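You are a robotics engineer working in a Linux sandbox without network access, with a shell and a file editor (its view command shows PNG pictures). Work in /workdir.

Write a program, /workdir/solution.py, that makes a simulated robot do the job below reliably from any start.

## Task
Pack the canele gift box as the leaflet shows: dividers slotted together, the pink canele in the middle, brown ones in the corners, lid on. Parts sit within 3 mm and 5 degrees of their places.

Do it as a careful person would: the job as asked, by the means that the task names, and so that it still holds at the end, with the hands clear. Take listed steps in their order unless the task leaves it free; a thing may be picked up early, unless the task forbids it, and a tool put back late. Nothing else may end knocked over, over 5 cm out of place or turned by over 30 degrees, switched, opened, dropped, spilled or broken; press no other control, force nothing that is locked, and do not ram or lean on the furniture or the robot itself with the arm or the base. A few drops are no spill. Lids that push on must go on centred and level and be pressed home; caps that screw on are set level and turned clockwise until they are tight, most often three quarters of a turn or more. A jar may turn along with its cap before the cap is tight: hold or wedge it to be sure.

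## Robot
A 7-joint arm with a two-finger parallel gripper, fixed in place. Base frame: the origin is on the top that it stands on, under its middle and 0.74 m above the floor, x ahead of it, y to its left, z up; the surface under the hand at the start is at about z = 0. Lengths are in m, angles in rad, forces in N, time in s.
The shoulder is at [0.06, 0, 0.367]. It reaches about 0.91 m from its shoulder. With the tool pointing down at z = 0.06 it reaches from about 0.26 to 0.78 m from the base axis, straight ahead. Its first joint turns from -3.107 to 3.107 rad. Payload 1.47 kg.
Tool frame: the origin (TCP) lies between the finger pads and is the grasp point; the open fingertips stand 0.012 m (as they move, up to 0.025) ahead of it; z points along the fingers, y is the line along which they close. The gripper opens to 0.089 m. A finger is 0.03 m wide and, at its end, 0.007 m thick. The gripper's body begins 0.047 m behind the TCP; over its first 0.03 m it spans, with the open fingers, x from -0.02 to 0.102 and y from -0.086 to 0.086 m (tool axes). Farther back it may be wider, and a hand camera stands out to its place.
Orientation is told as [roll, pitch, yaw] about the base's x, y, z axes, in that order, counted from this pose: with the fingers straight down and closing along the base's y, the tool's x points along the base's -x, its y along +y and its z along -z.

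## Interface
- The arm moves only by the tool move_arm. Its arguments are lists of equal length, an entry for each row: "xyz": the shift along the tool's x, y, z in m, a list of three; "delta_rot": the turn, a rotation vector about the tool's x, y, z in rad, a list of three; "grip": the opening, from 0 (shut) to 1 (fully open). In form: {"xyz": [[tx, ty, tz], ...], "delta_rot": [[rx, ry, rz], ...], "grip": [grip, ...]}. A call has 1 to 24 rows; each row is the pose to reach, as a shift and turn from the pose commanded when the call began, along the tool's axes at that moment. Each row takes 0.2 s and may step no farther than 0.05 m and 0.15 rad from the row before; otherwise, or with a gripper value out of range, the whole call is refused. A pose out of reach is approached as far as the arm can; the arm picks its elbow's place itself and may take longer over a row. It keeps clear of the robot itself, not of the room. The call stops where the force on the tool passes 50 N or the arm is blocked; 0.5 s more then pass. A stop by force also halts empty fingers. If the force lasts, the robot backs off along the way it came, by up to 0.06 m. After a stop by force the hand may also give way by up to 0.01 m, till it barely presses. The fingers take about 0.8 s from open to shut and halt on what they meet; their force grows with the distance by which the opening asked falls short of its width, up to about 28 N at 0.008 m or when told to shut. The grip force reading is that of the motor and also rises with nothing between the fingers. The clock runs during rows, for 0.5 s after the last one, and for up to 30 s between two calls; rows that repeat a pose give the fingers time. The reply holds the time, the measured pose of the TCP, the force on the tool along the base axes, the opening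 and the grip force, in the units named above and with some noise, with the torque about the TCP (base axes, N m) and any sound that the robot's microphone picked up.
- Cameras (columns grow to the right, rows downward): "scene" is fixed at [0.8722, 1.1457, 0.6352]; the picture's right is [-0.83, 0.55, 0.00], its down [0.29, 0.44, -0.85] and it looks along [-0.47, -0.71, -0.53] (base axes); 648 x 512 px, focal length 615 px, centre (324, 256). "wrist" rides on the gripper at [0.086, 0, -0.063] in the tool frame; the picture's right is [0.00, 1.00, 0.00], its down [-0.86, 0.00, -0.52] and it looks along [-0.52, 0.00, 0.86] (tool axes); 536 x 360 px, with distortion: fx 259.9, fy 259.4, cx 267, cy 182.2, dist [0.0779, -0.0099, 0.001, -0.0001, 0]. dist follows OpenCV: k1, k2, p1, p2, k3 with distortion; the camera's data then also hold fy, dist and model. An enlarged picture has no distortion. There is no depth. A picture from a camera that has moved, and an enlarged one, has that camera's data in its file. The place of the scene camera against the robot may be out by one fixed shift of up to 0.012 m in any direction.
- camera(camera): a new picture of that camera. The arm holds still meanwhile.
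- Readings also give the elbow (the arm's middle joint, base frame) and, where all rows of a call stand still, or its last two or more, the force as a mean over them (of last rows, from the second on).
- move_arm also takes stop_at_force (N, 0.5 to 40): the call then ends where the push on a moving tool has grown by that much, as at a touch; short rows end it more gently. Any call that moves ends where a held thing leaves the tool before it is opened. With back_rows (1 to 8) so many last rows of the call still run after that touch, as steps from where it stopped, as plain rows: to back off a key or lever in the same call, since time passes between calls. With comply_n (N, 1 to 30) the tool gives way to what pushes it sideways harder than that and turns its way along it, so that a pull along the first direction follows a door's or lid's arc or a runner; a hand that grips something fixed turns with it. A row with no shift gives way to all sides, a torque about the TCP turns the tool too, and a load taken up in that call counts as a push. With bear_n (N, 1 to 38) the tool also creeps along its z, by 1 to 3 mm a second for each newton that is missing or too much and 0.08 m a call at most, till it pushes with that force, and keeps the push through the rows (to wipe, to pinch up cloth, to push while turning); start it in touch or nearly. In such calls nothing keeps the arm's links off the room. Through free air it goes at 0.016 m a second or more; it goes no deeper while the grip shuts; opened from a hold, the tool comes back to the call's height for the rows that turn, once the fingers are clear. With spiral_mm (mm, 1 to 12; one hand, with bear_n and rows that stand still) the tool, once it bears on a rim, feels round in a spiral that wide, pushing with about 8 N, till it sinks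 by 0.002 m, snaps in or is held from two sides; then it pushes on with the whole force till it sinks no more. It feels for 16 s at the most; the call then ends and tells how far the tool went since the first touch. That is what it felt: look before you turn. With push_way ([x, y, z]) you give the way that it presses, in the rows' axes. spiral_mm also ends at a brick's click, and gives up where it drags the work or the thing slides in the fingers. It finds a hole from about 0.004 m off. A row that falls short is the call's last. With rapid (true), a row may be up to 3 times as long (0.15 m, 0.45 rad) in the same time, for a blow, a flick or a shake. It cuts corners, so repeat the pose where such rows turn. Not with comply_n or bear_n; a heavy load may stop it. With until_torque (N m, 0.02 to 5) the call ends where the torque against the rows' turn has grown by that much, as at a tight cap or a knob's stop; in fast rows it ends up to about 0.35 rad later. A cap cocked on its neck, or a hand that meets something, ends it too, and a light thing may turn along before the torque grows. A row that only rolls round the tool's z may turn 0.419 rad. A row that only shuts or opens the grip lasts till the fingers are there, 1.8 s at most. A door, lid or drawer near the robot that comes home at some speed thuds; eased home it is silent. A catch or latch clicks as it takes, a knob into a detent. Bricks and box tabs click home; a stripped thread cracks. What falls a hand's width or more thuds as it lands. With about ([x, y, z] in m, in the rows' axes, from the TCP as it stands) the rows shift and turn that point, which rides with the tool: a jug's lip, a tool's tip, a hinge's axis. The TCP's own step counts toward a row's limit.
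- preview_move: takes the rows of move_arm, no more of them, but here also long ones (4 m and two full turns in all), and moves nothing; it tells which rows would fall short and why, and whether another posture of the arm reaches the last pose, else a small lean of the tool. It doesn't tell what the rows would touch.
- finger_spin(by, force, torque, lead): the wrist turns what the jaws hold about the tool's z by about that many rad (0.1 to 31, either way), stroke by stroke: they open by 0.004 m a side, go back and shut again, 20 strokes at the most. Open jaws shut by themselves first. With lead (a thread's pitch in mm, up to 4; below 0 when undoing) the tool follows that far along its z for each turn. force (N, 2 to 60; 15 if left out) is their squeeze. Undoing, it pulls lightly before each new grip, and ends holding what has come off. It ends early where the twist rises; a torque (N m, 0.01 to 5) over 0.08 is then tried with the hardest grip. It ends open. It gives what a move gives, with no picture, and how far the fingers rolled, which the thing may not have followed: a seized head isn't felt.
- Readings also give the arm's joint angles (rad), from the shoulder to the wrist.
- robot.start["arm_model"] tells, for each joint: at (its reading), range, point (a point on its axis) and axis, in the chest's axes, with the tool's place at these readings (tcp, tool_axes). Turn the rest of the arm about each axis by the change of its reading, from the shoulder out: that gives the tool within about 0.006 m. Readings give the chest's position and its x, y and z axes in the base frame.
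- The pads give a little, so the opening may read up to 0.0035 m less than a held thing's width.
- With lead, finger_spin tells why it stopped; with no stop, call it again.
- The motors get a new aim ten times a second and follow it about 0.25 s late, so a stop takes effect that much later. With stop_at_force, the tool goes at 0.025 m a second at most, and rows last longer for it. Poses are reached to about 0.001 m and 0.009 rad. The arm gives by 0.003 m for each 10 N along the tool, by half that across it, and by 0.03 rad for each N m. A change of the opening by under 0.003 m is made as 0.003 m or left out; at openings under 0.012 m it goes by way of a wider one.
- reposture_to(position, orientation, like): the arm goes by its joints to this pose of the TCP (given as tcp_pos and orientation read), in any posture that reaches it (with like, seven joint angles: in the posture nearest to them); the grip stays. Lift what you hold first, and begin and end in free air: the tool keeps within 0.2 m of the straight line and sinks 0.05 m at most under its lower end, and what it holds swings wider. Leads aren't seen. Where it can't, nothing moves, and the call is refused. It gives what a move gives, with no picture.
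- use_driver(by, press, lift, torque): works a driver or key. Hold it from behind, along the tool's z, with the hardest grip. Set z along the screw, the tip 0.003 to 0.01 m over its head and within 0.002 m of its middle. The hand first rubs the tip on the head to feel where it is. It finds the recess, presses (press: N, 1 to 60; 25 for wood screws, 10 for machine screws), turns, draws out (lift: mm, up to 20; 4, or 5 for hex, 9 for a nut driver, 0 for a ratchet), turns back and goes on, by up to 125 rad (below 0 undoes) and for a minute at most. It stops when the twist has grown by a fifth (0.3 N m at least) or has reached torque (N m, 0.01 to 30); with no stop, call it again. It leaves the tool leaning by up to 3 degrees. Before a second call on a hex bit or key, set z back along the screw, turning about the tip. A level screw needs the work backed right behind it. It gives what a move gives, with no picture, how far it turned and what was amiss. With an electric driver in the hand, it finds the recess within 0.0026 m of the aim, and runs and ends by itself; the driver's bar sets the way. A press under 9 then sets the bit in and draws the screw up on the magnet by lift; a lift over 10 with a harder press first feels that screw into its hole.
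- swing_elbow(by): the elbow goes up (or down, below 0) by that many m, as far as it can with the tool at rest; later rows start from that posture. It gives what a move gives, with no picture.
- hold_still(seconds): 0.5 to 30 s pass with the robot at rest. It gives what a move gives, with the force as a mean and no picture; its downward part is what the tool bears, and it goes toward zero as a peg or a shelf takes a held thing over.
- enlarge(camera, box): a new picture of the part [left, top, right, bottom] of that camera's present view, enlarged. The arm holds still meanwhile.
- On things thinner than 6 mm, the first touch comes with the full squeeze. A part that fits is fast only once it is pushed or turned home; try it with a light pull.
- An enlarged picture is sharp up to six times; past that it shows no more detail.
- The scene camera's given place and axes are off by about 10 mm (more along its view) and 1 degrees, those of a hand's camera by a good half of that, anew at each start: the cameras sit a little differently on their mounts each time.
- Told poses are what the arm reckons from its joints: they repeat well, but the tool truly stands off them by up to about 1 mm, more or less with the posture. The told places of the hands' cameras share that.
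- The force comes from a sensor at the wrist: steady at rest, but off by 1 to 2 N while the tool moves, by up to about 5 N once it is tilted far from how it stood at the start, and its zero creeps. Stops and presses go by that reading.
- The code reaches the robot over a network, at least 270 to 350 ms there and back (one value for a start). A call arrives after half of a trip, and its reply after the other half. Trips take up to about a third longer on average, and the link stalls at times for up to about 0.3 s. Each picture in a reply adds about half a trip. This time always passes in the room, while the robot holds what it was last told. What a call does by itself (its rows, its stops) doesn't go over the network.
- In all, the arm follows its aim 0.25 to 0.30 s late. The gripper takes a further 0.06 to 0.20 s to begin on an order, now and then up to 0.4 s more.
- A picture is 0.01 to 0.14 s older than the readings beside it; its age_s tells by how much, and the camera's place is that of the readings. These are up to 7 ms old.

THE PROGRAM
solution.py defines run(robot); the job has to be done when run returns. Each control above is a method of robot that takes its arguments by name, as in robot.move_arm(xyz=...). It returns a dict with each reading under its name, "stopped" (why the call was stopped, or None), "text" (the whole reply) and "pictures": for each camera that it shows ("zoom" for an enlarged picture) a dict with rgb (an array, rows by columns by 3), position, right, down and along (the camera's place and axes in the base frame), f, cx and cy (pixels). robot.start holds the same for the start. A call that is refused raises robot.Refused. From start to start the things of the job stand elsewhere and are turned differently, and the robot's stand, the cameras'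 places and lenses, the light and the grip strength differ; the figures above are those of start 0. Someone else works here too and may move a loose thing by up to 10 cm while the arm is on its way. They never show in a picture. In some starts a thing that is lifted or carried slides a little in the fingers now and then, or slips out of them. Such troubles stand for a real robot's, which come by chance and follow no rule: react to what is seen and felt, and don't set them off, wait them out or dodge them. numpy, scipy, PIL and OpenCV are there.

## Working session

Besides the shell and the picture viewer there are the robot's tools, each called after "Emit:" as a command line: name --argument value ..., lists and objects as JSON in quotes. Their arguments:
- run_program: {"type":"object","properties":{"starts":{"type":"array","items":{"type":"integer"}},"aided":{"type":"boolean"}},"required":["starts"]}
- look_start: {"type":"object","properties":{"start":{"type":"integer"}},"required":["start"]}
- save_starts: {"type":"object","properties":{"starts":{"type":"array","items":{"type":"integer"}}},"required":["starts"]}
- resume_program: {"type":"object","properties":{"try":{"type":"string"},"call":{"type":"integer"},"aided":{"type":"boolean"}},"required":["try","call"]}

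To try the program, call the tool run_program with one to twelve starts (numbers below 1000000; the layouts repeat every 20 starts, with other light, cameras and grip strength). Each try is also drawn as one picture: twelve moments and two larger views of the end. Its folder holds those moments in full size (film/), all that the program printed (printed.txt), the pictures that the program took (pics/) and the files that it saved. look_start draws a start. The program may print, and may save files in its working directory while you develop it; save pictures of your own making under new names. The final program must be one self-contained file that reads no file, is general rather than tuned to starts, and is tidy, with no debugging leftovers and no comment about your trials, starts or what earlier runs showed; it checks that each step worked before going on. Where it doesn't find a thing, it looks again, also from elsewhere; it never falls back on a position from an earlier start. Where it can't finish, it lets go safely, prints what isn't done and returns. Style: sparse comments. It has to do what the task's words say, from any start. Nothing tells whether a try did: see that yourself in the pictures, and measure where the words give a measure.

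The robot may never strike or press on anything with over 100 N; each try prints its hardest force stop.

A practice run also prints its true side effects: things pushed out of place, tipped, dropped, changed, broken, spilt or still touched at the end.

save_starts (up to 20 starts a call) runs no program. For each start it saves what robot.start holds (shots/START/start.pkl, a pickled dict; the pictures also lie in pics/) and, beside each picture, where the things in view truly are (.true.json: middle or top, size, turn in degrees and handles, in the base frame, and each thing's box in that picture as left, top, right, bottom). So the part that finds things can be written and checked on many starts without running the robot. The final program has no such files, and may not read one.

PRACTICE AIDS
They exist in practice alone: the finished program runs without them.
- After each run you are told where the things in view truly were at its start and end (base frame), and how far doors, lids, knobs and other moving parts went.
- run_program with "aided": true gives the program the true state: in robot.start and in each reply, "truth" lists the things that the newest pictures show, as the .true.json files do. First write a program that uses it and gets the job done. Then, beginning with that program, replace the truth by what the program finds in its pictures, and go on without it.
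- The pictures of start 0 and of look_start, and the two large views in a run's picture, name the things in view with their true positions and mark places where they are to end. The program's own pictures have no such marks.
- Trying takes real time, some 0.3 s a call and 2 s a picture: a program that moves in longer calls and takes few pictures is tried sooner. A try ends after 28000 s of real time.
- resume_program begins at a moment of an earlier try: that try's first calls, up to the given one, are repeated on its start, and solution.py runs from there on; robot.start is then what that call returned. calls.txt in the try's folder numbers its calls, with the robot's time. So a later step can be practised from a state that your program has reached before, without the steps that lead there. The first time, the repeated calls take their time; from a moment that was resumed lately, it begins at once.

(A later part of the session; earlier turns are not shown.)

```bash
cd /workdir && cat build.sh && wc -l src/*.py && cat src/a_vision.py
```

```text
#!/bin/sh
cd /workdir
cat src/a_vision.py src/b_arm.py src/c_task.py > core.py
if [ "$1" = final ]; then cp core.py solution.py; else cat core.py src/z_hooks.py > solution.py; fi
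python -c "import ast;ast.parse(open('solution.py').read())" && python -m pyflakes core.py 2>/dev/null; wc -l solution.py
  477 src/a_vision.py
  245 src/b_arm.py
  864 src/c_task.py
  116 src/z_hooks.py
 1702 total
"""Packs the canele gift box: dividers, caneles, lid.

Things are found in the wrist camera's pictures, first by a coarse search for their colours and
then by fitting their edges. Poses are 4x4 matrices with the origin under the thing's middle.
"""
from collections import namedtuple
from contextlib import suppress
from copy import copy

import cv2
import numpy as np
from scipy.ndimage import gaussian_filter1d, map_coordinates
from scipy.spatial.transform import Rotation

MM = 0.001
QUARTER = np.pi / 2

BOX_BASE, BOX_OUTER, BOX_INNER = 0.093, 0.086, 0.081  # half widths
BOX_FLOOR, BOX_RIM = 0.006, 0.032
CELL, SLOT = 0.0544, 0.027
DIVIDER_HALF, DIVIDER_THICK, DIVIDER_HIGH = 0.0802, 0.003, 0.026
LEANING = 0.75  # a divider that is tilted further counts as lying
CANELE_HIGH = 0.037
CANELE_PROFILE = ((0.0187, 0.002), (0.01655, 0.032), (0.014, 0.036))  # radius, height
LID_HALF, LID_TOP, RIBBON_HALF = 0.092, 0.046, 0.0053
STAND_TOP = 0.010  # of the caneles' board and the dividers' rack
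LEAFLET_HALF, LEAFLET_HIGH, LEAFLET_LEAN = 0.21, 0.265, np.radians(25)
MOUNT_PLAY = (0.004, 0.004, 0.008, 0.01, 0.01, 0.01)

# How far a guessed pose may be out, along and about its own axes
SLIDING = (0.005, 0.005, 0, 0, 0, 0)
STANDING = (0.005, 0.005, 0, 0, 0, 0.05)
TILTED = (0.005, 0.005, 0.01, 0.1, 0.1, 0.05)
ROUGH = (0.01, 0.01, 0.01, 0.01, 0.01, 0.05)


# ---------------------------------------------------------------- geometry

def frame(xyz=(0, 0, 0), turn=(0, 0, 0)):
    pose = np.eye(4)
    pose[:3, :3] = cv2.Rodrigues(np.array(turn, float))[0]
    pose[:3, 3] = xyz
    return pose


def upright(x, y, z=0.0, yaw=0.0):
    return frame((x, y, z), (0, 0, yaw))


def apply(pose, points):
    return np.asarray(points) @ pose[:3, :3].T + pose[:3, 3]


def raised(pose, height):
    return frame((0, 0, height)) @ pose


def between(first, second):
    return np.linalg.inv(first) @ second


def turn_of(pose):
    return Rotation.from_matrix(pose[:3, :3]).as_rotvec()


def yaw_of(pose):
    return np.arctan2(pose[1, 0], pose[0, 0])


def tilt_of(pose):
    return np.arccos(np.clip(pose[2, 2], -1, 1))


def apart(first, second):
    return np.linalg.norm(first[:2, 3] - second[:2, 3])


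def wrap(angle, period=2 * np.pi):
    return (angle + period / 2) % period - period / 2


def heading(angle):
    return np.array([np.cos(angle), np.sin(angle), 0.0])


def ramp(value, low, high):
    return np.clip((value - low) / (high - low), 0, 1)


def corners(xs, ys, zs):
    return np.array([(x, y, z) for x in xs for y in ys for z in zs], float)


def ring(radius, z, count):
    return np.array([radius * heading(a) + (0, 0, z) for a in np.arange(count) * 2 * np.pi / count])


def four_ways(points):
    return np.vstack([apply(upright(0, 0, 0, k * QUARTER), points) for k in range(4)])


# ---------------------------------------------------------------- pictures

class Lens:
    """What is learnt about the wrist camera: its true mount and the colour of pale wood in it."""

    def __init__(self):
        self.mount = np.eye(4)
        self.tint = np.array([-0.17, -0.33])


class View:
    """An undistorted picture, as maps of how much each pixel looks like each material."""

    def __init__(self, picture, lens):
        self.lens = lens
        self.told = np.eye(4)
        axes = np.array([picture["right"], picture["down"], picture["along"]]).T
        self.told[:3, :3] = Rotation.from_matrix(axes).as_matrix()
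        self.told[:3, 3] = picture["position"]
        self.focal = picture["f"]
        self.centre = np.array([picture["cx"], picture["cy"]])
        logs = np.log(cv2.GaussianBlur(picture["rgb"].astype(np.float32), (0, 0), 0.6) + 5)
        self.chroma = np.diff(logs, axis=2)
        self.light = logs[..., 1]
        self.hidden = np.zeros(self.light.shape, np.uint8)
        self.classify()

    def classify(self):
        a, b = np.moveaxis(self.chroma - self.lens.tint.astype(np.float32), 2, 0)
        wood = (abs(a + 0.07) < 0.15) & (abs(b - a) < 0.1)
        light = self.light - np.median(self.light[wood] if wood.mean() > 0.02 else self.light)
        rosy = b - a
        red = ramp(-a, 0.45, 0.7) * ramp(rosy, 0.35, 0.6)
        self.maps = {
            "light": light / 0.3,
            "ridge": np.clip((light - cv2.GaussianBlur(light, (0, 0), self.focal / 60)) / 0.15, -1, 1),
            "wood": np.clip(a / 0.15, -1.6, 0.6),
            "pale": ramp(a, -0.12, -0.03) * ramp(-abs(rosy), -0.25, -0.12) * ramp(-b, -0.2, -0.1),
            "white": ramp(b + 0.25 * light, 0.06, 0.3) * ramp(-abs(rosy - 0.1), -0.35, -0.2),
            "red": ramp(-a, 0.25, 0.7) * ramp(rosy, 0.25, 0.65) * ramp(-light, 0.1, 0.4),
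            "ruddy": ramp(-a, 0.1, 0.4) * ramp(rosy, 0.1, 0.35),
            "green": ramp(-rosy, 0.08, 0.5),
            "pink": ramp(rosy, 0.1, 0.5) * ramp(light, -0.75, -0.4) * (1 - red),
            "rosy": ramp(rosy, -0.05, 0.4),
            "dark": np.clip(-light, -0.5, 1.1) + np.clip(rosy, -0.2, 0.25) - 2 * red,
            "brown": ramp(rosy, 0.03, 0.22) * ramp(-light, 0.15, 0.6) * ramp(-a, -0.06, 0.02) * (1 - red),
            "shaded brown": ramp(rosy, 0.12, 0.3) * ramp(-light, -0.25, 0.05) * (1 - red),
        }

    @property
    def camera(self):
        return self.told @ self.lens.mount

    def project(self, points, pose=np.eye(4)):
        local = apply(between(self.camera, pose), points)
        depth = np.maximum(local[..., 2], 0.01)
        return self.centre + self.focal * local[..., :2] / depth[..., None], depth

    def without(self, points, pose):
        """The same view with all that lies behind the hull of these points hidden."""
        view = copy(self)
        outline = cv2.convexHull(self.project(points, pose)[0].round().astype(np.int32))
        view.hidden = cv2.fillConvexPoly(self.hidden.copy(), outline, 1)
        return view

    def sample(self, image, pixels):
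        """Values at these pixels, NaN where they are hidden or out of the picture."""
        where = np.moveaxis(pixels[..., ::-1], -1, 0)
        values = map_coordinates(image, where, order=1, cval=np.nan)
        values[map_coordinates(self.hidden, where, order=0) > 0] = np.nan
        return values

    def floor_tint(self, box):
        steps = np.linspace(-0.05, 0.05, 11)
        pixels = self.project(corners(steps, steps, [BOX_FLOOR]), box)[0]
        return np.array([np.nanmedian(self.sample(self.chroma[..., k], pixels)) for k in (0, 1)])

    def share(self, colour, points, pose):
        values = self.sample(self.maps[colour], self.project(points, pose)[0])
        return np.nan if np.isnan(values).all() else np.nanmean(values)


# ---------------------------------------------------------------- models
# An edge is (start, end, a point on its brighter side, map). A probe is (map, points, weight).

Model = namedtuple("Model", "edges probes piece yaws grid least")


def silhouette(points, eye, colour):
    rays = points - eye
    middle = points.mean(0)
    axes = np.linalg.svd([middle - eye])[2]
    flat = rays @ axes[1:].T / (rays @ axes[0])[:, None]
    hull = points[cv2.convexHull(flat.astype(np.float32), returnPoints=False).ravel()]
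    return [(start, end, middle, colour) for start, end in zip(hull, np.roll(hull, -1, 0))]


def box_edges(eye):
    edges = []
    for k in range(4):
        side = upright(0, 0, 0, k * QUARTER)
        out = eye @ side[:3, 0]

        def slope(corner):
            return (corner[0] - out) / (eye[2] - corner[1])

        def line(corner, half, inside, colour):
            x, z = corner
            edges.append((*apply(side, [(x, -half, z), (x, half, z), (x + inside, 0, z)]), colour))

        outer = [(BOX_OUTER - MM, BOX_RIM), (BOX_OUTER, BOX_RIM - MM),
                 (BOX_BASE, BOX_FLOOR - MM / 2), (BOX_BASE, MM / 2)]
        line(max(outer, key=slope), 0.078, -0.01, "wood")
        if out > BOX_INNER:
            inner = [(BOX_INNER + MM, BOX_RIM), (BOX_INNER, BOX_RIM - MM)]
            line(min(inner, key=slope), 0.066, 0.01, "light")
    return edges


def box_model():
    def square(half, z):
        return four_ways(corners([half], np.linspace(-0.07, 0.07, 6), [z]))

    rim = square(0.0835, BOX_RIM)
    probes = [("pale", rim, 0.4), ("pale", square(0.104, 0.016), -0.4),
              ("ridge", rim, 0.5), ("ridge", square(0.076, BOX_RIM), -0.3)]
    return Model(box_edges, probes, 0.012, np.radians(np.arange(0, 90, 3)), 2 * MM, 0.35)


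def divider_model(colour, outline):
    points = np.vstack([corners((-x, x), (-y, y), (z, DIVIDER_HIGH - z)) for x, y, z in (
        (DIVIDER_HALF, 0.001, 0.0015), (DIVIDER_HALF - 0.0015, 0.001, 0), (DIVIDER_HALF - 0.001, 0.0015, 0.001))])
    along = np.linspace(-0.07, 0.07, 12)
    top = [DIVIDER_HIGH - MM]
    probes = [(colour, corners(along, [0], top), 0.5),
              (colour, corners(along[::2], [0], [0.012]), 0.2),
              (colour, corners((-0.078, -0.075, 0.075, 0.078), [0], top), 0.3),
              (colour, corners(along[1::2], (-0.006, 0.006), top), -0.6),
              (colour, corners((-0.088, -0.084, 0.084, 0.088), [0], top), -0.4)]
    return Model(lambda eye: silhouette(points, eye, outline), probes, 0.008,
                 np.radians(np.arange(0, 180, 1.5)), 1.5 * MM, 0.58)


def lying_model(standing):
    """For the search only: a divider on its face."""
    colour, along, z = standing.probes[0][0], np.linspace(-0.075, 0.075, 8), [DIVIDER_HIGH / 2]
    probes = [(colour, corners(along, (-0.009, 0, 0.009), z), 1.0), (colour, corners(along, (-0.018, 0.018), z), -0.6),
              (colour, corners((-0.087, 0.087), (-0.006, 0.006), z), -0.4)]
    return standing._replace(probes=probes, yaws=standing.yaws[::2], grid=2 * MM)


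def canele_model(colour, outline, points):
    probes = [(colour, ring(0.012, z, 8), 0.33) for z in (0.008, 0.018, 0.030)]
    probes.append((colour, ring(0.034, 0.018, 12), -0.7))
    return Model(lambda eye: silhouette(points, eye, outline), probes, 0.005, [0.0], 2 * MM, 0.6)


def lid_edges(eye):
    edges = silhouette(corners((-LID_HALF, LID_HALF), (-LID_HALF, LID_HALF), (0, LID_TOP - MM / 2)), eye, "wood")
    w, z = RIBBON_HALF, LID_TOP
    for k in range(4):
        a, b, c, d, inside = apply(upright(0, 0, 0, k * QUARTER), [
            (0.03, -w, z), (LID_HALF, -w, z), (LID_HALF, w, z), (0.03, w, z), (0.06, 0, z)])
        edges += [(a, b, inside, "red"), (b, c, inside, "red"), (c, d, inside, "red")]
    return edges


def lid_model():
    along = (0.03, 0.05, 0.07, 0.085)
    probes = [("red", four_ways(corners(along, [0], [LID_TOP])), 0.7),
              ("pale", four_ways(corners(along[::2], (-0.015, 0.015), [LID_TOP])), 0.3),
              ("red", four_ways(corners(along[::2], (-0.012, 0.012), [LID_TOP])), -0.7)]
    return Model(lid_edges, probes, 0.012, np.radians(np.arange(0, 90, 3)), 3 * MM, 0.45)


BOX, LID = box_model(), lid_model()
DIVIDERS = {"white": divider_model("white", "white"), "red": divider_model("ruddy", "red")}
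LYING_DIVIDERS = {colour: lying_model(model) for colour, model in DIVIDERS.items()}
CANELE_POINTS = np.vstack([ring(radius, z, 24) for radius, z in CANELE_PROFILE])
CANELES = {colour: canele_model(colour, outline, CANELE_POINTS)
           for colour, outline in (("pink", "pink"), ("green", "green"), ("brown", "dark"))}
# In the box's shade a brown canele shows only by its hue, which ends short of its pale rim.
CANELES_IN_SHADE = dict(CANELES, brown=canele_model("shaded brown", "rosy", CANELE_POINTS * 0.94 + (0, 0, MM)))
BROWN_FOOT = canele_model("shaded brown", "rosy", np.vstack([ring(0.018, z, 24) for z in (MM, 5 * MM)]))


# ---------------------------------------------------------------- search and fit

def scan(view, model, centre, span, z=0.0, most=6):
    """Upright poses within span of centre whose colours match the model, the best first."""
    pad = int(max(np.hypot(*points[:, :2].T).max() for _, points, _ in model.probes) / model.grid) + 2
    half = int(span / model.grid)
    size = 2 * half + 1
    steps = np.arange(-half - pad, half + pad + 1) * model.grid
    x, y = np.meshgrid(centre[0] + steps, centre[1] + steps, indexing="ij")
    layers = []
    for colour, points, weight in model.probes:
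        pixels = view.project(np.dstack([x, y, np.full(x.shape, z + points[0, 2])]))[0]
        layer = view.sample(view.maps[colour], pixels)
        layers.append(np.nan_to_num(layer) * np.float32(weight / len(points)))
    best, best_yaw = np.full((size, size), -9.0), np.zeros((size, size))
    for yaw in model.yaws:
        score = np.zeros((size, size), np.float32)
        for layer, (_, points, _) in zip(layers, model.probes):
            for i, j, _ in pad + np.rint(apply(upright(0, 0, 0, yaw), points) / model.grid).astype(int):
                score += layer[i:i + size, j:j + size]
        best_yaw[score > best] = yaw
        best = np.maximum(best, score)
    x, y = x[pad:-pad, pad:-pad], y[pad:-pad, pad:-pad]
    found = []
    while len(found) < most and best.max() > model.least:
        at = np.unravel_index(best.argmax(), best.shape)
        found.append(upright(x[at], y[at], z, best_yaw[at]))
        best[np.hypot(x - x[at], y - y[at]) < 0.028] = -9
    return found


def trace(view, model, pose, reach):
    """For the visible pieces of the model's edges: the point, and the pixel and normal of the edge near it."""
    pieces, colours = [], []
    for start, end, inside, colour in model.edges(between(pose, view.camera)[:3, 3]):
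        count = max(1, round(np.linalg.norm(end - start) / model.piece))
        step = (end - start) / count
        pieces += [(start + (i + 0.15) * step, start + (i + 0.85) * step, inside) for i in range(count)]
        colours += [colour] * count
    pieces, colours = np.array(pieces), np.array(colours)
    pixels, depth = view.project(pieces, pose)
    middle, along = pixels[:, :2].mean(1), pixels[:, 1] - pixels[:, 0]
    length = np.linalg.norm(along, axis=1) + 1e-9
    normal = along[:, ::-1] * (1, -1) / length[:, None]
    normal *= np.sign(((middle - pixels[:, 2]) * normal).sum(1))[:, None]
    scale = view.focal / depth[:, :2].mean(1)
    blur = max(reach / 8, 0.8 / np.median(scale))
    offsets = np.linspace(-1, 1, 61) * (reach + blur)
    grid = (middle[:, None, None] + along[:, None, None] * np.linspace(-0.5, 0.5, 7)[:, None]
            + (normal * scale[:, None])[:, None, None] * offsets[:, None, None])
    profile = np.zeros(grid.shape[:2])
    for colour in set(colours):
        profile[colours == colour] = view.sample(view.maps[colour], grid[colours == colour]).mean(2)
    visible = ~np.isnan(profile[:, 22:39]).any(1) & (length > 0.4 * MM * scale)
    width = blur / (offsets[1] - offsets[0])
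    drop = np.nan_to_num(-2.5 * width * gaussian_filter1d(profile, width, axis=1, order=1, mode="nearest", truncate=2.5))
    peaks = (drop[:, 1:-1] > drop[:, :-2]) & (drop[:, 1:-1] >= drop[:, 2:]) & (drop[:, 1:-1] > 0.12)
    at = 1 + (peaks * drop[:, 1:-1] / (1 + (offsets[1:-1] / reach) ** 2)).argmax(1)
    left, top, right = (drop[np.arange(len(at)), at + k] for k in (-1, 0, 1))
    shift = offsets[at] + (offsets[1] - offsets[0]) * (right - left) / np.maximum(2 * (2 * top - left - right), 1e-9)
    keep = visible & peaks.any(1)
    edge = middle + normal * (shift * scale)[:, None]
    return pieces[keep, :2].mean(1), edge[keep], (normal / scale[:, None])[keep], visible.sum()


Fit = namedtuple("Fit", "pose match count doubt")


def fit(views, model, guess, freedom, reaches=(6 * MM, 3 * MM, 1.5 * MM), tolerance=0.6 * MM, with_mount=False):
    """Fits the model's edges. freedom: how far the guess may be out along and about its own axes."""
    lens = views[0].lens
    mount = lens.mount
    spread = np.r_[freedom, MOUNT_PLAY if with_mount else [0] * 6]
    free = np.flatnonzero(spread)

    def settle(x):
        full = np.zeros(12)
        full[free] = x * spread[free]
        lens.mount = mount @ frame(full[6:9], full[9:]) if with_mount else mount
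        return guess @ frame(full[:3], full[3:6])

    def errors(x):
        pose = settle(x)
        return np.concatenate([((view.project(points, pose)[0] - edge) * normal).sum(1)
                               for view, (points, edge, normal, _) in zip(views, traces)])

    x = np.zeros(len(free))
    for reach in reaches:
        traces = [trace(view, model, settle(x), reach) for view in views]
        for noise in np.linspace(reach / 2, max(reach / 5, tolerance / 2), 5):
            error = errors(x)
            slopes = np.array([errors(x + step) - error for step in np.eye(len(x)) * 1e-3]) / 1e-3
            weighted = slopes / (noise ** 2 + error ** 2 * (1 + (error / (3 * noise)) ** 2))
            certainty = weighted @ slopes.T + np.eye(len(x))
            x = x - np.linalg.solve(certainty, weighted @ error + x)
    good = int((abs(errors(x)) < tolerance).sum())
    doubt = np.zeros(12)
    doubt[free] = np.sqrt(np.diag(np.linalg.inv(certainty))) * spread[free]
    return Fit(settle(x), good / max(1, sum(t[3] for t in traces)), good, doubt[:6])


def recognise(view, model, centre, span, freedom, levels=(0.0,), tolerance=MM, most=3):
    """Fits of all that looks like the model near centre, the best first."""
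    fits = [fit([view], model, guess, freedom, tolerance=tolerance)
            for z in levels for guess in scan(view, model, centre, span, z, most)]
    return sorted(fits, key=lambda found: -found.count * found.match)


def fit_lid(view, guess):
    """Flat on the table, unless the picture says otherwise."""
    flat = fit([view], LID, upright(*guess[:2, 3], 0, yaw_of(guess)), STANDING, tolerance=0.9 * MM)
    tilted = fit([view], LID, guess, TILTED, (0.01, 0.006, 0.003, 0.0015), 0.9 * MM)
    return flat if flat.match > 0.85 * tilted.match else tilted


def place_canele(views, model, guess):
    """A canele's rough place, as if it stood upright."""
    return max((fit(views, model, raised(guess, z), (0.01, 0.01, 0.01, 0, 0, 0), (0.01, 0.005, 0.002), 0.9 * MM)
                for z in (0, -0.01, 0.012, 0.024)), key=lambda found: found.match).pose


def fit_fallen_canele(views, model, rough):
    middle = frame((0, 0, CANELE_HIGH / 2))
    turns = [lean * heading(k * np.pi / 4) for lean in (0.5, QUARTER, np.pi - 0.5) for k in range(8)]
    guesses = [rough @ middle @ frame(turn=turn) @ np.linalg.inv(middle) for turn in turns + [(0, 0, 0), (np.pi, 0, 0)]]
    return max((fit(views, model, guess, (0.008, 0.008, 0.008, 0.3, 0.3, 0), tolerance=0.9 * MM) for guess in guesses),
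               key=lambda found: found.match)


def fit_divider(views, colour, guess):
    """Fits a divider that may stand, lean or lie; its notches tell which edge is its top."""
    model, middle = DIVIDERS[colour], frame((0, 0, DIVIDER_HIGH / 2))
    guesses = [upright(*guess[:2, 3], z, yaw_of(guess)) @ frame((0, y, 0), (roll, 0, 0)) @ np.linalg.inv(middle)
               for z in (0.004, 0.014, 0.024, 0.034, 0.044) for y in (-0.005, 0.005) for roll in (0, -1, 1, QUARTER)]
    best = max((fit(views, model, pose, (0.01, 0.01, 0.01, 0.3, 0.2, 0.2), (0.008, 0.005, 0.003, 0.0015), MM)
                for pose in guesses), key=lambda found: found.match)
    low, high = (np.nansum([view.share(colour, corners((-SLOT, SLOT), [0], (z - 0.002, z, z + 0.002)), best.pose)
                            for view in views]) for z in (0.006, 0.02))
    if tilt_of(best.pose) > LEANING and (high < low) != (colour == "white"):
        return best._replace(pose=best.pose @ middle @ frame(turn=(np.pi, 0, 0)) @ np.linalg.inv(middle))
    return best


def end_on(view, colour, pose):
    """The divider's pose, slid along it to where the picture shows its end, or None."""
    beyond = between(pose, view.camera)[0, 3] > DIVIDER_HALF
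    shifts = np.arange(-0.02, 0.02, 0.2 * MM)
    lines = corners(DIVIDER_HALF + shifts, (-0.0045, 0, 0.0045), [0.0015 if beyond else DIVIDER_HIGH - 0.0015])
    profile = view.sample(view.maps[colour], view.project(lines, pose)[0]).reshape(-1, 3) @ (-0.5, 1, -0.5)
    drop = np.nan_to_num(-gaussian_filter1d(profile, 3, order=1, mode="nearest", truncate=2.5)) * 7.5
    if drop.max() < 0.25:
        return None
    # The end face is darker than the top, so the outermost edge counts and not the strongest.
    last = shifts[drop > 0.2 * drop.max()][-1]
    return pose @ frame((shifts[(drop * (shifts > last - 1.7 * MM)).argmax()], 0, 0))


def calibrate(views, poses):
    """Finds the camera's mount from views of the box and the box's pose as each of them gave it."""
    lens = views[0].lens
    rows = np.vstack([np.c_[np.eye(3)[:, :2], -view.camera[:3, :3]] for view in views])
    x, y, *shift = np.linalg.lstsq(rows, np.concatenate([pose[:3, 3] for pose in poses]), rcond=None)[0]
    lens.mount = lens.mount @ frame(shift)
    box = fit(views, BOX, upright(x, y, 0, yaw_of(poses[-1])), STANDING, (0.006, 0.004, 0.002, 0.0015), with_mount=True).pose
    return box, min(fit([view], BOX, box, (1e-5,) * 6, (0.0015,)).match for view in views)


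def find_leaflet(view, box):
    """Pose of the leaflet's front foot with x pointing away from it, or None."""
    steps = np.arange(-0.4, 0.4, 0.004)
    x, y = np.meshgrid(box[0, 3] + steps, box[1, 3] + steps, indexing="ij")
    white = view.sample(view.maps["white"], view.project(np.dstack([x, y, 0 * x]))[0]) > 0.4
    paper = cv2.morphologyEx(cv2.medianBlur(white.astype(np.uint8), 5), cv2.MORPH_OPEN, np.ones((5, 5)))
    count, labels, stats, _ = cv2.connectedComponentsWithStats(paper)
    if count < 2:
        return None
    sheet = labels == 1 + stats[1:, cv2.CC_STAT_AREA].argmax()
    outline = cv2.approxPolyDP(cv2.convexHull(np.c_[x[sheet], y[sheet]].astype(np.float32)), 0.01, True)[:, 0]
    ends = np.stack([outline, np.roll(outline, -1, 0)], 1)
    first, second = ends[np.linalg.norm(ends.mean(1) - box[:2, 3], axis=1).argmin()].astype(float)
    half = np.linalg.norm(second - first) / 2
    if half < LEAFLET_HALF / 2:
        return None
    foot = upright(*(first + second) / 2, 0, np.arctan2(*(second - first)[::-1]) + QUARTER)
    if between(foot, box)[0, 3] < 0:
        foot = foot @ upright(0, 0, 0, np.pi)
    # Its drawings break up the white, so the foot goes on beyond one end.
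    left, right = np.nan_to_num([view.share("white", corners([-0.003], way * (half + np.linspace(0.01, 0.03, 5)), [0]), foot)
                                 for way in (1, -1)], nan=0.3)
    return foot @ frame((0, np.clip((left - right) / 0.2, -1, 1) * (LEAFLET_HALF - half), 0))
```

```bash
cd /workdir && cat src/b_arm.py
```

```text
# ---------------------------------------------------------------- arm

SHOULDER = np.array([0.06, 0.0, 0.367])
FULL_OPENING = 0.0888
FINGERS_DOWN = np.diag([1.0, -1.0, -1.0, 1.0])
TOLD_ZERO = np.diag([-1.0, 1.0, -1.0])  # the tool's axes at an orientation reading of zero
CAMERA_AT = np.array([0.086, 0.0, -0.063])
NECK = 0.247  # from the TCP back to the wrist


class Trouble(Exception):
    """A step did not work; it may be tried again."""


class OutOfReach(Trouble):
    pass


class Blocked(Trouble):
    pass


def hand_at(point, facing, tilt=0.0):
    """Fingers down, the camera on the side `facing`; with tilt they point that way too."""
    return upright(*point, facing) @ FINGERS_DOWN @ frame(turn=(0, tilt, 0))


def vantage(spot, distance, facing, tilt):
    """A hand pose that has the spot in the part of the picture that the fingers leave free."""
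    sight = np.array([-np.sin(0.35), 0, np.cos(0.35)])
    return hand_at(spot, facing, tilt) @ frame(-CAMERA_AT - distance * sight)


def bearing(point):
    return np.arctan2(point[1] - SHOULDER[1], point[0] - SHOULDER[0])


def radius_of(point):
    return np.hypot(point[0] - SHOULDER[0], point[1] - SHOULDER[1])


def polar(radius, angle, z=0.0):
    return SHOULDER * (1, 1, 0) + radius * heading(angle) + (0, 0, z)


def wrist_turn(hand):
    return wrap(yaw_of(hand) - bearing(hand[:3, 3]))


def fingertip(opening):
    return np.interp(opening, (0.018, 0.036, 0.053, 0.071, 0.089), (0.024, 0.023, 0.021, 0.017, 0.011))


def finger_points(opening, side):
    tip, inner = fingertip(opening), opening / 2 - MM
    return np.vstack([corners((-0.017, 0.017), (side * inner, side * (inner + 0.013)), [tip + 2 * MM]),
                      corners((-0.02, 0.02), (side * inner, side * (inner + 0.022)), [tip - 0.04]),
                      corners((-0.02, 0.02), (side * inner, side * (inner + 0.045)), [-0.04])])


def arm_points(hand, opening):
    """Points on the fingers, the hand and the forearm, and how thick the arm is around each."""
    y = opening / 2 + np.array([0.0, 0.004, 0.009])
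    thin = np.vstack([corners(np.linspace(-0.015, 0.015, 5), np.r_[y, -y], fingertip(opening) - np.array([0, 0.02])),
                      corners(np.linspace(-0.02, 0.11, 8), np.linspace(-0.086, 0.086, 9), [-0.047]),
                      corners([-0.07], (-0.03, 0, 0.03), (-0.09, -0.13))])
    neck = apply(hand, corners([0], [0], (-0.14, -0.19, -NECK)))
    back = -heading(bearing(neck[-1]))
    back -= hand[:3, 2] * (back @ hand[:3, 2])
    wrist = neck[-1] + 0.076 * back / np.linalg.norm(back)
    sag = np.sqrt(max(0.325 ** 2 - np.sum((wrist - SHOULDER) ** 2) / 4, 0))
    elbow = (wrist + SHOULDER) / 2 + (0, 0, 0.8 * sag)
    thick = np.vstack([neck, np.linspace(wrist, elbow, 7)])
    return np.vstack([apply(hand, thin), thick]), np.r_[np.zeros(len(thin)), np.full(len(thick), 0.052)]


class Chain:
    """The arm's joints, for postures with the elbow straight up."""

    def __init__(self, start):
        model = start["arm_model"]
        self.zero, self.axes = np.array(model["at"]), np.array(model["axis"])
        self.points = np.add(model["point"], start["chest position"])
        self.tool = frame(np.add(model["tcp"], start["chest position"]))
        self.tool[:3, :3] = Rotation.from_matrix(np.transpose(model["tool_axes"])).as_matrix()

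    def unfold(self, joints):
        """The tool's pose, and each joint's axis and place."""
        link, axes, points = np.eye(4), [], []
        for point, axis, angle in zip(self.points, self.axes, joints - self.zero):
            axes.append(link[:3, :3] @ axis)
            points.append(apply(link, point))
            link = link @ frame(point, axis * angle) @ frame(-point)
        return link @ self.tool, axes, points

    def sag(self, first, last):
        """How far the tool sinks under its lower end between these postures."""
        heights = [self.unfold(joints)[0][2, 3] for joints in np.linspace(first, last, 12)]
        return min(heights[0], heights[-1]) - min(heights)

    def solve(self, hand):
        joints = np.array([bearing(hand[:3, 3]), 0.0, 0.0, 2.0, 0.0, 1.1, -wrist_turn(hand)])
        for _ in range(25):
            tool, axes, points = self.unfold(joints)
            error = np.r_[hand[:3, 3] - tool[:3, 3], turn_of(hand @ np.linalg.inv(tool))]
            if np.linalg.norm(error) < MM / 2:
                return joints
            slopes = np.c_[np.cross(axes, tool[:3, 3] - points), axes].T * (1, 1, 0, 1, 1, 1, 1)
            step = np.linalg.pinv(slopes, 1e-3) @ error
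            joints += step / max(1, 2 * abs(step).max())
        return None

    def strain(self, hand):
        """0 for a pose that the arm takes with ease, over 1 for one that it should not try."""
        joints = self.solve(hand)
        if joints is None:
            return 2.0
        elbow, forearm, wrist, roll = joints[3], abs(joints[4]), joints[5], abs(joints[6])
        return max(0, (elbow - 3.02) / 0.12, (0.85 - elbow) / 0.3, (forearm - 0.8) / 0.9,
                   (-1.3 - wrist) / 0.3, (roll - 2.0) / 0.9)


class Arm:
    def __init__(self, robot):
        self.robot = robot
        self.chain = Chain(robot.start)
        self.read(robot.start)
        self.aim = self.pose.copy()
        self.opening = min(self.width, FULL_OPENING)

    def read(self, reply):
        self.pose = frame(reply["tcp_pos"])
        self.pose[:3, :3] = Rotation.from_euler("xyz", reply["orientation"]).as_matrix() @ TOLD_ZERO
        self.width, self.squeeze = reply["grip_width"], reply["grip_force"]
        self.joints = reply["joint angles"]
        return reply

    @property
    def height(self):
        return self.pose[2, 3]

    def astray(self):
        error = between(self.aim, self.pose)
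        return np.linalg.norm(error[:3, 3]) > 0.004 or np.linalg.norm(turn_of(error)) > 0.03

    def rows(self, poses):
        steps = [between(self.aim, pose) for pose in poses]
        return dict(xyz=[step[:3, 3].tolist() for step in steps], delta_rot=[turn_of(step).tolist() for step in steps],
                    grip=[self.opening / FULL_OPENING] * len(steps))

    @staticmethod
    def path(start, goal, step, eased=False):
        """Poses on an arc round the base, turning the way that the last joint allows."""
        first, last = start[:3, 3], goal[:3, 3]
        swing = wrap(bearing(last) - bearing(first))
        spin = wrist_turn(goal) - wrist_turn(start) + swing
        rest = turn_of(between(upright(0, 0, 0, spin) @ start, goal))
        near, far = radius_of(first), radius_of(last)
        length = np.linalg.norm([swing * max(near, far), far - near, last[2] - first[2]])
        count = max(length / step, (abs(spin) + np.linalg.norm(rest)) / 0.14, 0.5)
        count = int(np.ceil(count * (QUARTER if eased else 1)))
        poses = []
        for t in np.arange(1, count + 1) / count:
            t = (1 - np.cos(np.pi * t)) / 2 if eased else t
            pose = upright(0, 0, 0, t * spin) @ start @ frame(turn=t * rest)
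            pose[:3, 3] = polar(near + t * (far - near), bearing(first) + t * swing, first[2] + t * (last[2] - first[2]))
            poses.append(pose)
        return poses

    def move(self, goal, step=0.045, opening=None, touch=None, eased=False):
        """Goes to the pose. With touch (N) it tells whether it met something; any other stop is trouble."""
        if opening is not None:
            self.opening = opening
        poses = self.path(self.aim, goal, step, eased)
        for first in range(0, len(poses), 20):
            part = poses[first:first + 20]
            options = {"stop_at_force": touch} if touch else {}
            stopped = self.read(self.robot.move_arm(**self.rows(part), **options))["stopped"]
            if stopped:
                passed = [self.aim] + part
                self.aim = min(passed, key=lambda pose: np.linalg.norm(between(pose, self.pose)[:3] - np.eye(4)[:3]))
                self.aim[2, 3] = self.height
            else:
                self.aim = part[-1]
                if self.astray():
                    self.read(self.robot.hold_still(seconds=1))
            # The arm stops up to half a millimetre beside its aim, so readings only trim the reckoning.
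            error = between(self.aim, self.pose)
            gain = 1.0 if self.astray() else 0.25
            self.aim = self.aim @ frame(gain * error[:3, 3], gain * turn_of(error))
            if stopped and touch and "left the tool" not in stopped:
                return True
            if stopped:
                raise Trouble(f"the move was stopped: {stopped}")
        if np.linalg.norm(self.pose[:3, 3] - goal[:3, 3]) > 0.01:
            raise OutOfReach("the hand fell short of its goal")
        return False

    def travel(self, goal, opening=None):
        """Goes to a pose in free air and, where it can, sets the elbow upright there."""
        joints = self.chain.solve(goal)
        # Rows would flip a wrist that comes near to being straight, so the empty hand then goes by its joints.
        flips = joints is not None and min(joints[5], self.joints[5]) < 0.15
        if flips and not self.holding and self.chain.sag(self.joints, joints) < 0.01:
            if opening is not None and abs(opening - self.opening) > MM:
                self.grip(opening)
            with suppress(self.robot.Refused):
                return self.take_posture(goal)
        with suppress(OutOfReach):
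            self.move(goal, 0.03 if self.holding else 0.045, opening, eased=self.holding)
        if apart(self.pose, goal) > 0.005:
            self.take_posture(goal)
        elif joints is not None and abs(joints - self.joints).max() > 0.3:
            with suppress(self.robot.Refused):
                self.take_posture(goal)

    def rise(self, height, step=0.03):
        if self.aim[2, 3] < height - MM:
            self.move(raised(self.aim, height - self.aim[2, 3]), step)

    def sweep(self, hand, way, press=-MM):
        """Lowers the shut fingers to the pose or till they touch, presses that much further and moves them along."""
        self.travel(raised(hand, 0.04), 0)
        self.move(hand, 0.003, touch=4)
        self.move(raised(self.aim, -press))
        self.move(frame(way * (1, 1, 0)) @ self.aim, 0.005)
        self.rise(0.13)

    def grip(self, opening):
        self.opening = opening
        self.read(self.robot.move_arm(**self.rows([self.aim])))

    @property
    def holding(self):
        return self.squeeze > 1.5 and self.width > MM

    def take_posture(self, goal):
        joints = self.chain.solve(goal)
        if joints is None:
            raise OutOfReach("the arm does not get there")
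        angles = Rotation.from_matrix(goal[:3, :3] @ TOLD_ZERO).as_euler("xyz")
        self.read(self.robot.reposture_to(position=goal[:3, 3].tolist(), orientation=angles.tolist(), like=joints.tolist()))
        self.aim = self.pose.copy()
```

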